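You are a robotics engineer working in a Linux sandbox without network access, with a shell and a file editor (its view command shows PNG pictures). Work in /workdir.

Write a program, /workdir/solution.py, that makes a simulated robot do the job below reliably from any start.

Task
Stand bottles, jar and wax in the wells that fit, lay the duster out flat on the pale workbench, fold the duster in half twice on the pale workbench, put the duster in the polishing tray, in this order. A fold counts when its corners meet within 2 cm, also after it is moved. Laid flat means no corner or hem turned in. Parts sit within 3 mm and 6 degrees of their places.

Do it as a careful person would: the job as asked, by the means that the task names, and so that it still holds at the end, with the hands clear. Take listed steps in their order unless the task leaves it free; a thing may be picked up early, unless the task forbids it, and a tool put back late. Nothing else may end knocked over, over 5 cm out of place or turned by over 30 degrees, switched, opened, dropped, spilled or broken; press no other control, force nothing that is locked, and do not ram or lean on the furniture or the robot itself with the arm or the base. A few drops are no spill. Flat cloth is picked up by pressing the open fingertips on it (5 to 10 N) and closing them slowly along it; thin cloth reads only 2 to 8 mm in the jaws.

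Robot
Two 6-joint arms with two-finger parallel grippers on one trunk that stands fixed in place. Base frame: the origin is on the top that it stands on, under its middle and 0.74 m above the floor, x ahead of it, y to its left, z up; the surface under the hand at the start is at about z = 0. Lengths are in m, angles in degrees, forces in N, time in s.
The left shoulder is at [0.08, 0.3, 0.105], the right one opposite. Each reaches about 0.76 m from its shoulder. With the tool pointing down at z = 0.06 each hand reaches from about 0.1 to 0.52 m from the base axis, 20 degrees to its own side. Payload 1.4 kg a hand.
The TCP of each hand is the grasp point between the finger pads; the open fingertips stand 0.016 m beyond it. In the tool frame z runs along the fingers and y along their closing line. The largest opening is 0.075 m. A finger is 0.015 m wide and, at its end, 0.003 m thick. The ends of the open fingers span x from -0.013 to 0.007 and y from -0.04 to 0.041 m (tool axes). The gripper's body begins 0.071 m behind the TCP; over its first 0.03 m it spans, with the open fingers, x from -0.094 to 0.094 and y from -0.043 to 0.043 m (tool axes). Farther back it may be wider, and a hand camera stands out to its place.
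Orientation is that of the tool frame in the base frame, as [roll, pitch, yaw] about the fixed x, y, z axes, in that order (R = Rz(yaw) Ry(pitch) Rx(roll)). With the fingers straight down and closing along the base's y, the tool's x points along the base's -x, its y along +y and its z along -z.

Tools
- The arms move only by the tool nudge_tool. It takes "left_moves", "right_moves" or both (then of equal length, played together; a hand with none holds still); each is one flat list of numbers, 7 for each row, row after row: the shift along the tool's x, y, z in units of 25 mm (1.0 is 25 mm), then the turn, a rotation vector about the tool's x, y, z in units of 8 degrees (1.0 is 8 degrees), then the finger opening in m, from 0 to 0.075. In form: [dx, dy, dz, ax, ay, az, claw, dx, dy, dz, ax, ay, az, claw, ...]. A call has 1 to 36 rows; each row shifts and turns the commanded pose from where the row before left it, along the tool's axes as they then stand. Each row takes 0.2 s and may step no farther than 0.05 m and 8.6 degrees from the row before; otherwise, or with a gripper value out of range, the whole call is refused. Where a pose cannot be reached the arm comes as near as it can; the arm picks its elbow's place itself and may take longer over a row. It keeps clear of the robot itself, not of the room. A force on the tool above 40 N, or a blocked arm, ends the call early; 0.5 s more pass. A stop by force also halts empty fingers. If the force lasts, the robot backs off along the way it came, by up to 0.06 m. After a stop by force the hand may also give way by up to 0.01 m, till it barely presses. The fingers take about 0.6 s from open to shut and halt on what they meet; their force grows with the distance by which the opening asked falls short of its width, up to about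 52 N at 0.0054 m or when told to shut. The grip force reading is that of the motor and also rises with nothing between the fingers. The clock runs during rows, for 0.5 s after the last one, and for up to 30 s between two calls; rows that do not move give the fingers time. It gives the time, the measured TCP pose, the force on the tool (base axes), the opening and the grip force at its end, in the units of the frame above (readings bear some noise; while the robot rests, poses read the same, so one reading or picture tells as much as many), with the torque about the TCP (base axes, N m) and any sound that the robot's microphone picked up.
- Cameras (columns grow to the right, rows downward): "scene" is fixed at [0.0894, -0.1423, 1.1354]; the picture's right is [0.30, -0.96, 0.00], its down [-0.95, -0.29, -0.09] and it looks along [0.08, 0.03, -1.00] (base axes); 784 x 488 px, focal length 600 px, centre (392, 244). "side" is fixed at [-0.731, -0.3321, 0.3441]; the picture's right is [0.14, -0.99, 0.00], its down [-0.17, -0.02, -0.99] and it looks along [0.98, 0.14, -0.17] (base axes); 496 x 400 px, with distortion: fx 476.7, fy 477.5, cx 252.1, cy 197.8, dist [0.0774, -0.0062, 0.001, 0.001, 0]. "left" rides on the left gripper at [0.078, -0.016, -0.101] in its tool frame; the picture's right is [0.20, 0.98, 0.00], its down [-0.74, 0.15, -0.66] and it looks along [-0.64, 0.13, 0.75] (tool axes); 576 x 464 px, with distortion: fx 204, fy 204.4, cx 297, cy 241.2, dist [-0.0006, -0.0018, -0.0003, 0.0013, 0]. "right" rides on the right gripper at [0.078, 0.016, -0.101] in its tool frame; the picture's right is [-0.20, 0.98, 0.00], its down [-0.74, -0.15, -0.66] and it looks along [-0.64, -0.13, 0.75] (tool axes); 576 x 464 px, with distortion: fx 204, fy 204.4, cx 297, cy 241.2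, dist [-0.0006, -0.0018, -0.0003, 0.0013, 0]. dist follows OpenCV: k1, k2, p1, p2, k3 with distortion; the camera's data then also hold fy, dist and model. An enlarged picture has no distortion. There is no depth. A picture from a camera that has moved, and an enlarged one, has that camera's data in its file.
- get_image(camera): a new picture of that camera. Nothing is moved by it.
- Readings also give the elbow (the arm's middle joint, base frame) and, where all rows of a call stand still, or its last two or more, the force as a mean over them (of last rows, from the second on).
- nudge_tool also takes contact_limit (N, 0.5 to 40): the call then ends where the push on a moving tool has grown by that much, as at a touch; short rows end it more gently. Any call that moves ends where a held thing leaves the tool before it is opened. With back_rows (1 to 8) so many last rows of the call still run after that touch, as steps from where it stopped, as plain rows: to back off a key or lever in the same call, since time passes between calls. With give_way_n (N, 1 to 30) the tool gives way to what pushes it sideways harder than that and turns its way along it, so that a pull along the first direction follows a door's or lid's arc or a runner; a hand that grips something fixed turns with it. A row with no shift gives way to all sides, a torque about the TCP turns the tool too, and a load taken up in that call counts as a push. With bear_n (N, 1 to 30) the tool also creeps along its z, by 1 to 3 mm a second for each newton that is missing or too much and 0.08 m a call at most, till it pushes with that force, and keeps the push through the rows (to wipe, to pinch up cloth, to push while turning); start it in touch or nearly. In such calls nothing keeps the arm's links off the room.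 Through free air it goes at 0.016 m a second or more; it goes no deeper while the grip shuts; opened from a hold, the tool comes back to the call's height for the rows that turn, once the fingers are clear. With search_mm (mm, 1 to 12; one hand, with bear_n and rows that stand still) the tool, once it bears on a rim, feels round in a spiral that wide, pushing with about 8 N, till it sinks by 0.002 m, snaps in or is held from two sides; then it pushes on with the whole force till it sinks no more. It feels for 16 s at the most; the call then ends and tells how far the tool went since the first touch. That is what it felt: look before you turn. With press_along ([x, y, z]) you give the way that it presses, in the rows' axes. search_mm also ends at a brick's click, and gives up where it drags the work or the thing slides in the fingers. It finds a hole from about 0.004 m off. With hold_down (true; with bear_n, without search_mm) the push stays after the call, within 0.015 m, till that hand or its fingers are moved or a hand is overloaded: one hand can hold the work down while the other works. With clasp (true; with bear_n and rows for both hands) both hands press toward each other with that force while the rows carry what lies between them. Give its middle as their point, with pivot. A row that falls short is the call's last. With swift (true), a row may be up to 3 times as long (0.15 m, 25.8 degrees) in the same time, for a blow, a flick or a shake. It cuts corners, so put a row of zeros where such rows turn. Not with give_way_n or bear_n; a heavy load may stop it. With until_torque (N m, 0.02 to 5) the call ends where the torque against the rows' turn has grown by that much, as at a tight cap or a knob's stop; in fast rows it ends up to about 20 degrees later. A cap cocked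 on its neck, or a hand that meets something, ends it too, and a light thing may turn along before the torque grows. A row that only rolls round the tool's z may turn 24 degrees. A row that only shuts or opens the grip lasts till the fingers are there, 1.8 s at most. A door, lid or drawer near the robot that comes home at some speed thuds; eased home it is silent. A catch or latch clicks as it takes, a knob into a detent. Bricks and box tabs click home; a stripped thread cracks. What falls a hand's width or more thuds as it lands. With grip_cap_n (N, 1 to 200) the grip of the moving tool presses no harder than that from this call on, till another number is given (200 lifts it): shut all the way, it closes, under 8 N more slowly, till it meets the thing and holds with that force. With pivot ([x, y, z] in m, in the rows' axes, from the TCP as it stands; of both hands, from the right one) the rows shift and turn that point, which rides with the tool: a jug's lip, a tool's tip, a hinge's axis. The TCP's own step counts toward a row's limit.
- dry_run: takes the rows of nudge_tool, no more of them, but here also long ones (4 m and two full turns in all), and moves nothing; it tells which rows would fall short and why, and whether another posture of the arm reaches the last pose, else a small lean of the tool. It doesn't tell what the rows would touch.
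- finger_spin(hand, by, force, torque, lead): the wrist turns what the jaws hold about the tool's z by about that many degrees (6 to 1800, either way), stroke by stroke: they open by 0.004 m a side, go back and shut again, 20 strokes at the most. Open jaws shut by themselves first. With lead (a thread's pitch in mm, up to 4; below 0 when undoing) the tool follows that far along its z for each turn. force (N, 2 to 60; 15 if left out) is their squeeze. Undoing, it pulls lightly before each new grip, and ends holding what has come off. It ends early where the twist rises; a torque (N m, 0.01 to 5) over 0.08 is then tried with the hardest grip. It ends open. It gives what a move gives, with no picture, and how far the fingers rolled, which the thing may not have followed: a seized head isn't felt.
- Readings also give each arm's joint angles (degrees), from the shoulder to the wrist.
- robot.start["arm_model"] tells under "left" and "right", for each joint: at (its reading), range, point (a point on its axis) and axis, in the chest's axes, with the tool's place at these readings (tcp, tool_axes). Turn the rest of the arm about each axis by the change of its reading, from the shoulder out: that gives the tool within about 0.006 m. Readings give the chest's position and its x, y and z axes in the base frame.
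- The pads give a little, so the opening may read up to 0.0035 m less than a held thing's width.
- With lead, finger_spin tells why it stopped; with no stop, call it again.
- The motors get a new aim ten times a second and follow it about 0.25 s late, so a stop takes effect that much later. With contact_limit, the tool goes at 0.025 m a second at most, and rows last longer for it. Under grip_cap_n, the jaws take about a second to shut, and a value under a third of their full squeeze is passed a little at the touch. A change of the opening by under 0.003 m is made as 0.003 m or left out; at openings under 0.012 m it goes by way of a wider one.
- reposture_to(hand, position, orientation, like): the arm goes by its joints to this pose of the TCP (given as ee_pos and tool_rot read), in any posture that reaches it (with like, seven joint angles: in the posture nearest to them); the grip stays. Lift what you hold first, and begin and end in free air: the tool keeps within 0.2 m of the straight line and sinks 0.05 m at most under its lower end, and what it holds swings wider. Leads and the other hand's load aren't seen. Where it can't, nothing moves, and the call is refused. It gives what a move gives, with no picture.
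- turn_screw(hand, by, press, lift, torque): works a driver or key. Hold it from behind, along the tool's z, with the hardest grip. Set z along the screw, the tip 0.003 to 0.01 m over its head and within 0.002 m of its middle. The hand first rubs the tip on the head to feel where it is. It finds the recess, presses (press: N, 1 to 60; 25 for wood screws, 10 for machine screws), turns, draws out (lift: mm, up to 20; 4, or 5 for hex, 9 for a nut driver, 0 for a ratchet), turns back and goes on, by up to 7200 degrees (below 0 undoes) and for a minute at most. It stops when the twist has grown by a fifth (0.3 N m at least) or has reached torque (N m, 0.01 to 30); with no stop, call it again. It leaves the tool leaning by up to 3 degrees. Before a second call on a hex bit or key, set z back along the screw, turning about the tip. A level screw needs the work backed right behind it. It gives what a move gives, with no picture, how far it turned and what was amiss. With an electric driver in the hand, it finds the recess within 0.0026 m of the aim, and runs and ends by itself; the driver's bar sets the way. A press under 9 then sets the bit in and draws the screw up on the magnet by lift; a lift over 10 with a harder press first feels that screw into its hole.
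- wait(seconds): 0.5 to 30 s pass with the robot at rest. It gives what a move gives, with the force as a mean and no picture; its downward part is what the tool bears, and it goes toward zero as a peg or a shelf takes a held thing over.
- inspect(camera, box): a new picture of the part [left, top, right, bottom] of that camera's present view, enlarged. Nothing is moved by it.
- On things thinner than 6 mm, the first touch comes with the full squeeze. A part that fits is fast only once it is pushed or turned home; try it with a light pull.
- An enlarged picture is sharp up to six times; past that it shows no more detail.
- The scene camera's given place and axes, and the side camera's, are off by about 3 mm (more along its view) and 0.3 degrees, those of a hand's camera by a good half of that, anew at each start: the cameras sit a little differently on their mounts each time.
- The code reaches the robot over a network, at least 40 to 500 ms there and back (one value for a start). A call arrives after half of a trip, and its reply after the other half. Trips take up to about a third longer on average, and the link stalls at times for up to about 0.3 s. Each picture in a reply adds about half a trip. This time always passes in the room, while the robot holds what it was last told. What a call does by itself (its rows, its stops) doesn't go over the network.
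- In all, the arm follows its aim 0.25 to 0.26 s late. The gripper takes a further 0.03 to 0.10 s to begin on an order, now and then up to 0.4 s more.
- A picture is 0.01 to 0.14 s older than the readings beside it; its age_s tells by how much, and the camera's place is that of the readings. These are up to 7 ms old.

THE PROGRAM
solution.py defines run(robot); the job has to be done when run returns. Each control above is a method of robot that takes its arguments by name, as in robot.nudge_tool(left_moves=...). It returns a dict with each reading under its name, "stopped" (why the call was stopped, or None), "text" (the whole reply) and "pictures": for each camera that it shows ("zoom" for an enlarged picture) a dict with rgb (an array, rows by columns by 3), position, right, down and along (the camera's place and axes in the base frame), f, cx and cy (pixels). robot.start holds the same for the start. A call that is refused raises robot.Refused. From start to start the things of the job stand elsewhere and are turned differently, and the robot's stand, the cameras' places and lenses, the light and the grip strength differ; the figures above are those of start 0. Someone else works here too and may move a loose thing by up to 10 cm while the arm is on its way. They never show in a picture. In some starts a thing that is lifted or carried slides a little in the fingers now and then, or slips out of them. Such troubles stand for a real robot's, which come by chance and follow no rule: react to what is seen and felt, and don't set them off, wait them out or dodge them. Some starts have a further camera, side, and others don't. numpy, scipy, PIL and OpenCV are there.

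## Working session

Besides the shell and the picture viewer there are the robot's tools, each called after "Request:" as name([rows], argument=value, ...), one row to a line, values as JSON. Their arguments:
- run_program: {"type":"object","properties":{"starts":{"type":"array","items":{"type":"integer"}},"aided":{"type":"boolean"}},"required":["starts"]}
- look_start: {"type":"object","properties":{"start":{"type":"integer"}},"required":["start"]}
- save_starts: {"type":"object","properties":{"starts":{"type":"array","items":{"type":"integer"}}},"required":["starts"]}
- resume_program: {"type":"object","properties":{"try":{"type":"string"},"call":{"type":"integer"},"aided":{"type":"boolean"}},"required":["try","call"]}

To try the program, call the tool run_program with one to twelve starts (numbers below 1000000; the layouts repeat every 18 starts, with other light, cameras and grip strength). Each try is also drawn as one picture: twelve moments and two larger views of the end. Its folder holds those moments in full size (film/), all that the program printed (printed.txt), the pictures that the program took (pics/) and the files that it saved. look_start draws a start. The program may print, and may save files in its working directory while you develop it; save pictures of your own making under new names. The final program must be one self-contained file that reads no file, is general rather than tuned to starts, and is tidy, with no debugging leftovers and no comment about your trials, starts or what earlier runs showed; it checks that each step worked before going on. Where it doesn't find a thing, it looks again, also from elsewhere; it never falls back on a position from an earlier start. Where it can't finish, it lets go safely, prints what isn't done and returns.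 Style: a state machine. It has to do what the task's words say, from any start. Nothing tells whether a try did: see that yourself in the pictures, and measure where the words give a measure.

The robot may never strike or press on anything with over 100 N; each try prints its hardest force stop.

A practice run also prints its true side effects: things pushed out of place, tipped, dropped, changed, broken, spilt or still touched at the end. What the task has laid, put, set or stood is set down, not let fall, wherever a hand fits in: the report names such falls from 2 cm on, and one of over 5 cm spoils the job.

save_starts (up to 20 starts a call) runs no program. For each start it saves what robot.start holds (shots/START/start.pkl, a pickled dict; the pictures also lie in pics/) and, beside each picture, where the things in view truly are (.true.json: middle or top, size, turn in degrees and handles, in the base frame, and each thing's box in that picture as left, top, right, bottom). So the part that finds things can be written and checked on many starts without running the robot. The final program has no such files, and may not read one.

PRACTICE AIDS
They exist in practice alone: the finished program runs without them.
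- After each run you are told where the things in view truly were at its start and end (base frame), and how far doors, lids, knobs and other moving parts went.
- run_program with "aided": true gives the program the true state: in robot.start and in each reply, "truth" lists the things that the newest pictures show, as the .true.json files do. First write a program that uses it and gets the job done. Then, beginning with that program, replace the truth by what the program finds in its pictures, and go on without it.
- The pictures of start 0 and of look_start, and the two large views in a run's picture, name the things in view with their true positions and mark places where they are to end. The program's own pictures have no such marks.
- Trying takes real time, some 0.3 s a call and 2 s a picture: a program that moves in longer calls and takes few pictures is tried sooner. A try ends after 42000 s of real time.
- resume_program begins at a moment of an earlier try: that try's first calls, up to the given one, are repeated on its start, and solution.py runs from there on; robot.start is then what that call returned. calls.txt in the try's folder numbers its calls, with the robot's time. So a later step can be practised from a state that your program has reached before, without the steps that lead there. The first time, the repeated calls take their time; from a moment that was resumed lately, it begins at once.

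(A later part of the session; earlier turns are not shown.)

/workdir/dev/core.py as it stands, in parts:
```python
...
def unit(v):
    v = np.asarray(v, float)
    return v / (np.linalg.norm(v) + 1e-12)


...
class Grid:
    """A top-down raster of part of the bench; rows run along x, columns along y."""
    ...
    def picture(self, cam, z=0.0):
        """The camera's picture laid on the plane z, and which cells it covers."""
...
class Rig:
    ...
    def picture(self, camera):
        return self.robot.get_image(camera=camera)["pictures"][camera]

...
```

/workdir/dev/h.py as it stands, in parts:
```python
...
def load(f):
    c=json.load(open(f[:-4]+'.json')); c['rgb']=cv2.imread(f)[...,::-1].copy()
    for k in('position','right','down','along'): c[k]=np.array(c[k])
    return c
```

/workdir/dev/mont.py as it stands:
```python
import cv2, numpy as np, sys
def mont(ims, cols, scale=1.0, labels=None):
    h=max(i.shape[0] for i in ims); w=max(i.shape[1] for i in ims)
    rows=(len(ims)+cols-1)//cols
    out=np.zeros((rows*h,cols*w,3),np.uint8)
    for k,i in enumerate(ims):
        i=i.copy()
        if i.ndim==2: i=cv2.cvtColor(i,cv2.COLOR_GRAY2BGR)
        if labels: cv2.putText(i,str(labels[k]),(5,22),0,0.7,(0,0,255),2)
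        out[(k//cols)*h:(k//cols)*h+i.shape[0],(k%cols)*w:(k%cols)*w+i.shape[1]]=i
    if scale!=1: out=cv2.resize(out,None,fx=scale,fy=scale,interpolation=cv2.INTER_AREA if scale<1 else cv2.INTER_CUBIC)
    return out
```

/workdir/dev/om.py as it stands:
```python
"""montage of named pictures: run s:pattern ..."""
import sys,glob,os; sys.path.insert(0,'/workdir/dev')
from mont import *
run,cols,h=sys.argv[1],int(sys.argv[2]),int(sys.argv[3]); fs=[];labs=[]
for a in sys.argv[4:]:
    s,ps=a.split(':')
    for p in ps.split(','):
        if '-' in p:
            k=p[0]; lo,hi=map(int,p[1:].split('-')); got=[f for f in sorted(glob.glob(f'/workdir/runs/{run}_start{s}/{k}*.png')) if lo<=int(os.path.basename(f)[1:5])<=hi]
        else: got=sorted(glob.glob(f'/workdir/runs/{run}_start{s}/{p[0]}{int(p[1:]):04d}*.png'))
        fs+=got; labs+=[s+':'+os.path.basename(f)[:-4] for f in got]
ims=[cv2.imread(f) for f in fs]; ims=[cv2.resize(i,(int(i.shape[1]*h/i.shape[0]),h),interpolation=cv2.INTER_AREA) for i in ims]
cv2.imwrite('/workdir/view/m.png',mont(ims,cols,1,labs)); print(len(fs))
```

```bash
cd /workdir; python3 dev/om.py 143 6 250 18:o353,o376,o543,o569,o666,o691 21:o341,o366,o407,o432 23:o681,o715 28:o448,o473,o494,o518,o540,o564 28:o695,o718 48:o379,o404,o548,o574
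```

```text
24
```

View /workdir/view/m.png

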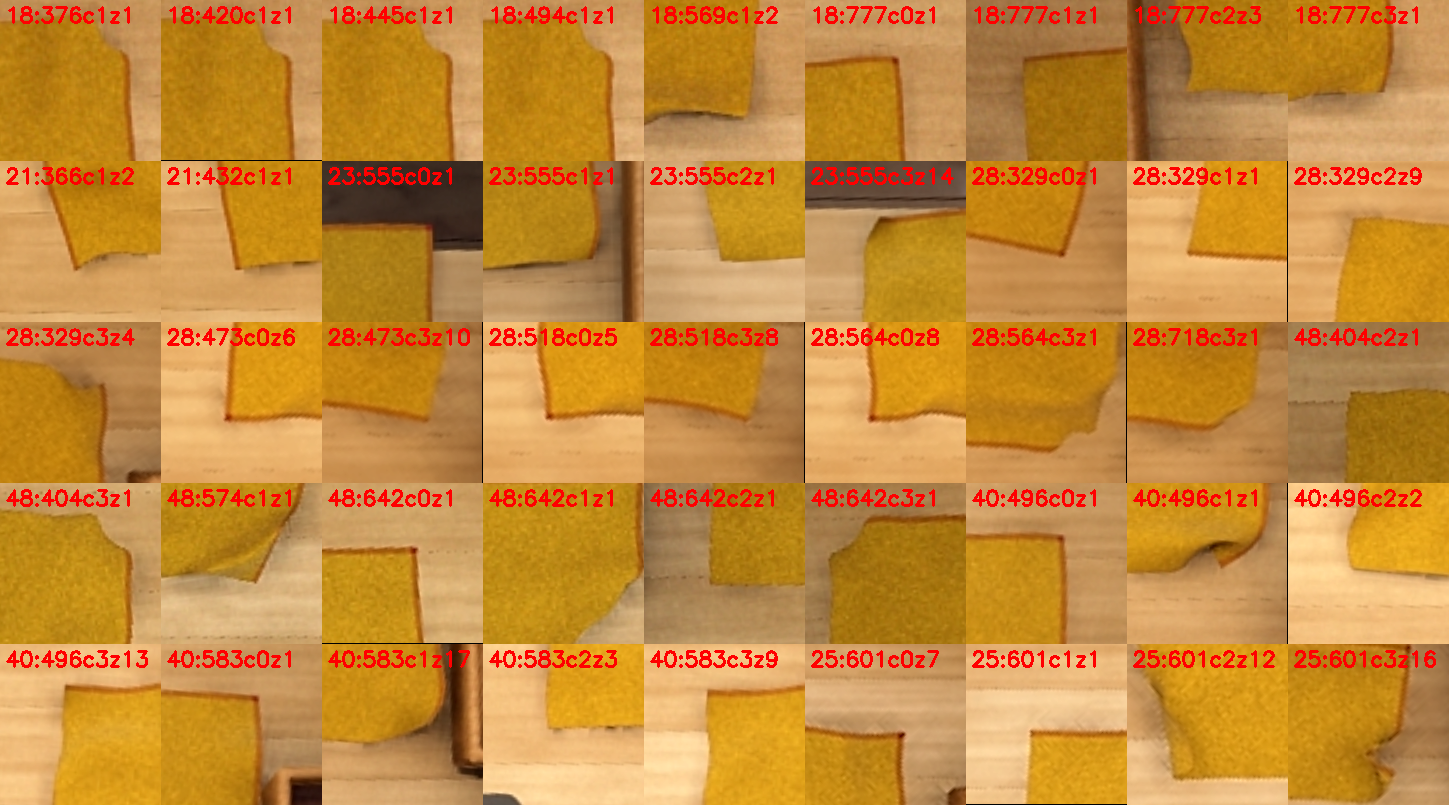

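```bash
cd /workdir; cat > dev/cz.py <<'E'
"""zoomed corners: run s:n:k ..."""
from h import *
import core
from core import *
from mont import mont
run=sys.argv[1]; ims=[];labs=[]
for a in sys.argv[3:]:
    s,n,ks=a.split(':'); c=load(f'/workdir/runs/{run}_start{s}/v{int(n):04d}_scenez.png')
    tr=json.load(open(f'/workdir/runs/{run}_start{s}/v{int(n):04d}_scenez.json'))['truth']; C=np.array([t for t in tr if t.get('name')=='duster' or t.get('thing')=='duster'][0]['own_corners']) if isinstance(tr,list) else np.array(tr['duster']['own_corners'])
    for k in ks:
        q=C[int(k)]; m=q[:2]+0.012*unit(C.mean(0)[:2]-q[:2]); g=Grid(m-0.04,m+0.04,0.0005); im=np.ascontiguousarray(g.picture(c,0.002)[0][::-1,::-1,::-1])
        im=np.clip((im.astype(float)-40)*1.35,0,255).astype(np.uint8); ims.append(im); labs.append(f'{s}:{n}c{k}z{int(1000*q[2])}')
cv2.imwrite('/workdir/view/m.png',mont(ims,int(sys.argv[2]),1,labs))
E
dev/py dev/cz.py 143 9 18:376:1 18:420:1 18:445:1 18:494:1 18:569:1 18:777:0123 21:366:1 21:432:1 23:555:0123 28:329:0123 28:473:03 28:518:03 28:564:03 28:718:3 48:404:23 48:574:1 48:642:0123 40:496:0123 40:583:0123 25:601:0123
```

```text
(no output)
```

View /workdir/view/m.png

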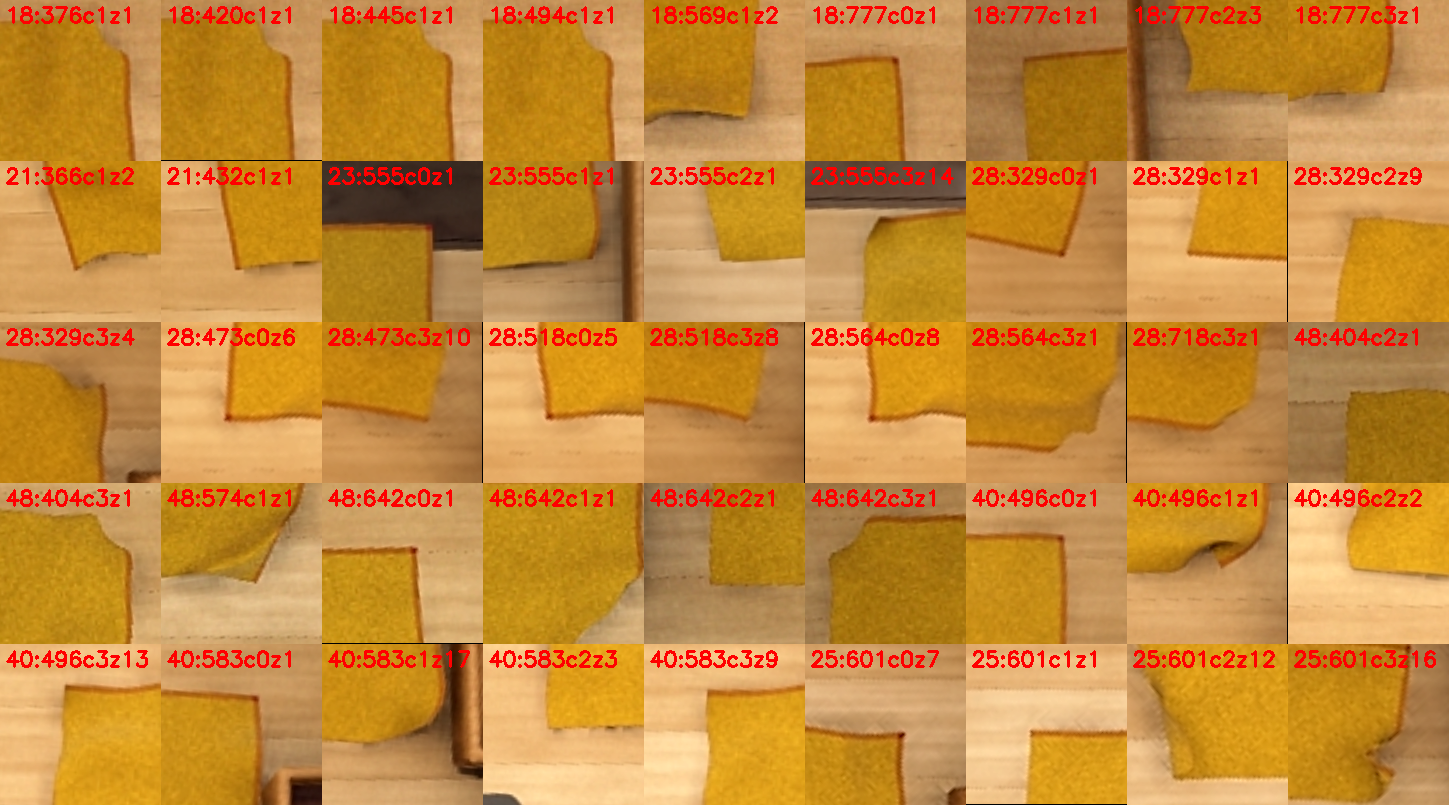

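```bash
cd /workdir; wc -l parts/*.py; cat solution.py
```

```text
   162 parts/10_base.py
   275 parts/20_arm.py
   330 parts/30_tray.py
   246 parts/40_room.py
   123 parts/50_slide.py
   176 parts/55_wells.py
   192 parts/60_cloth.py
   206 parts/70_hands.py
   220 parts/80_spread.py
   382 parts/85_fold.py
   157 parts/90_job.py
  2469 total
import sys; sys.path.insert(0,'/workdir/dev')
import w
def run(robot): w.fresh(robot,minutes=62,redo=50)
```

```bash
cd /workdir; cat parts/90_job.py; cat dev/build.py
```

```text
# ------------------------------------------------------------ the state machine

class Job:
    """The states of the job; each does one step, checks what it finds, and names the state that follows."""

    def __init__(self, robot):
        self.rig, self.tray = Rig(robot), Tray(make_containers())
        self.room = Room(self.rig, self.tray)
        self.hands = Hands(self.room)
        self.spreader = self.folder = self.home = None

    def look(self, aside=0.0):
        ys = sorted((y + aside) * self.room.open_side for y in (-0.17, 0.37))
        return see_duster(self.room, (0.1, ys[0]), (min(self.room.front, 0.56), ys[1]))

    def survey(self):
        rig, room, tray = self.rig, self.room, self.tray
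        scene = rig.picture("scene")
        room.survey(scene)
        if tray.find(scene) < 0.3:
            room.clear_view(patch((0.1, -0.25), (0.55, 0.25)))
            raise Setback("the tray is not to be seen")
        tray.find_containers(scene)
        find_containers(room)
        self.home = vec(tray.middle, tray.yaw)
        return "calibrate"

    def calibrate(self):
        for arm in self.rig.arms:
            if not arm.calibrated:
                find_tray(self.room)
                calibrate(self.room, arm)
        return "stand_containers"

    def stand_containers(self):
        find_containers(self.room)
        if all(map(self.tray.seated, self.tray.containers)):
            return "park_tray"
        errand = next_errand(self.room)
        if errand:
            errand.run()
        else:
            slide_tray(self.room, vec(0.28, 0, self.tray.yaw + 20 * (dist(self.tray.middle, (0.28, 0)) < 0.02)))
        return "stand_containers"

    def park_tray(self):
        room, tray = self.room, self.tray
        if not room.open_side:
            room.open_side = 1 if search_duster(room).middle[1] > 0 else -1
            self.spreader, self.folder = Spreader(self.hands), Folder(self.hands)
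        find_tray(room)
        slide_tray(room, vec(0.28, -0.295 * room.open_side, tray.yaw + wrap(90 - tray.yaw, 180)))
        return "fetch_duster"

    def fetch_duster(self):
        rim = search_duster(self.room).rim
        if abs(rim[:, 1].mean() - self.spreader.centre_y) > 0.17:
            self.spreader.toss(see_duster(self.room, rim.min(0) - 0.02, rim.max(0) + 0.02, level=0.015))
        return "spread_duster"

    def spread_duster(self):
        outline = self.look()
        if abs(outline.rim[:, 1].mean() - self.spreader.centre_y) > 0.22:
            return "fetch_duster"
        if is_flat(outline):
            return "fold_once"
        self.spreader.step(outline)
        return "spread_duster"

    def fold_once(self):
        outline = self.look()
        if not is_flat(outline):
            return "spread_duster"
        self.folder.fold_sheet(outline)
        return "check_strip"

    def check_strip(self):
        outline = self.look()
        if not is_strip(outline):
            return "spread_duster"
        self.folder.align_strip(outline)
        return "fold_again"

    def fold_again(self):
        outline = self.look(0.06)
        if not is_strip(outline, 0.012):
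            return "spread_duster"
        if self.folder.align_strip(outline):
            return "fold_again"
        self.folder.fold_strip(outline)
        return "stow_duster"

    def stow_duster(self):
        outline = self.look()
        if self.tray.gap(outline.middle[None]).min() == 0:
            return "return_tray"
        if not is_packet(outline):
            return "spread_duster"
        if self.folder.align_packet(outline):
            return "stow_duster"
        self.folder.draw_into_tray(outline)
        return "return_tray"

    def return_tray(self):
        room, tray = self.room, self.tray
        find_containers(room)
        outline = see_duster(room, tray.outline().min(0)[:2], tray.outline().max(0)[:2], level=FLOOR + 0.004)
        tray.cloth = tray.to_local(np.column_stack([outline.rim, 0 * outline.rim[:, 0]]))[:, :2]
        if not is_packet(outline) or (abs(tray.cloth) > TRAY_INNER + 0.002).any():
            return "park_tray"
        if dist(tray.middle, self.home[:2]) > 0.02 or abs(wrap(tray.yaw - self.home[2])) > 6:
            slide_tray(room, self.home, 0.015)
            return "return_tray"
        return "done" if all(map(tray.seated, tray.containers)) else "stand_containers"

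    def let_go(self):
        """Bring what the hands hold down to the bench, open them, and raise them."""
        rig, held = self.rig, self.hands.holders()
        if held and max(arm.tip()[2] for arm in held) > 0.05:
            middle = np.mean([arm.tip()[:2] for arm in held], 0)
            way = np.clip(middle, (0.2, -0.1), (0.33, 0.1)) - middle
            with contextlib.suppress(Setback):
                self.hands.carry(held, [[vec(arm.tip()[:2] + way, 0.04, *arm.attitude) for arm in held]])
            with contextlib.suppress(Setback):
                rig.rise(held, 0.04 - min(arm.tip()[2] for arm in held), contact_limit=15)
        low = [arm for arm in rig.arms if arm in held or arm.tip()[2] < 0.04]
        if low:
            with contextlib.suppress(Setback):
                self.hands.let_go(low)


# For each state: how often it may be entered, and what is not done if the job ends there.
STATES = {"survey": (3, "nothing is done"),
          "calibrate": (4, "nothing is done"),
          "stand_containers": (16, "the containers are not all in their wells"),
          "park_tray": (8, "the duster is not laid flat, folded or put away"),
          "fetch_duster": (12, "the duster is not laid flat, folded or put away"),
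          "spread_duster": (40, "the duster is not laid flat, folded or put away"),
          "fold_once": (8, "the duster is not folded or put away"),
          "check_strip": (12, "the duster is not folded twice or put away"),
          "fold_again": (20, "the duster is not folded twice or put away"),
          "stow_duster": (16, "the duster is not in the tray"),
          "return_tray": (10, "the tray is not back in its place")}


def run(robot):
    job, state, entered = Job(robot), "survey", dict.fromkeys(STATES, 0)
    while state != "done":
        entered[state] += 1
        if entered[state] > STATES[state][0]:
            print("Not finished:", STATES[state][1])
            return
        try:
            state = getattr(job, state)()
        except (Setback, robot.Refused) as trouble:
            print(f"{state}: {trouble}")
            job.let_go()
import glob,sys
src=''.join(open(f).read() for f in sorted(glob.glob('/workdir/parts/*.py')))
open('/workdir/dev/core.py','w').write(src)
if len(sys.argv)>1: open('/workdir/solution.py','w').write(src)
```

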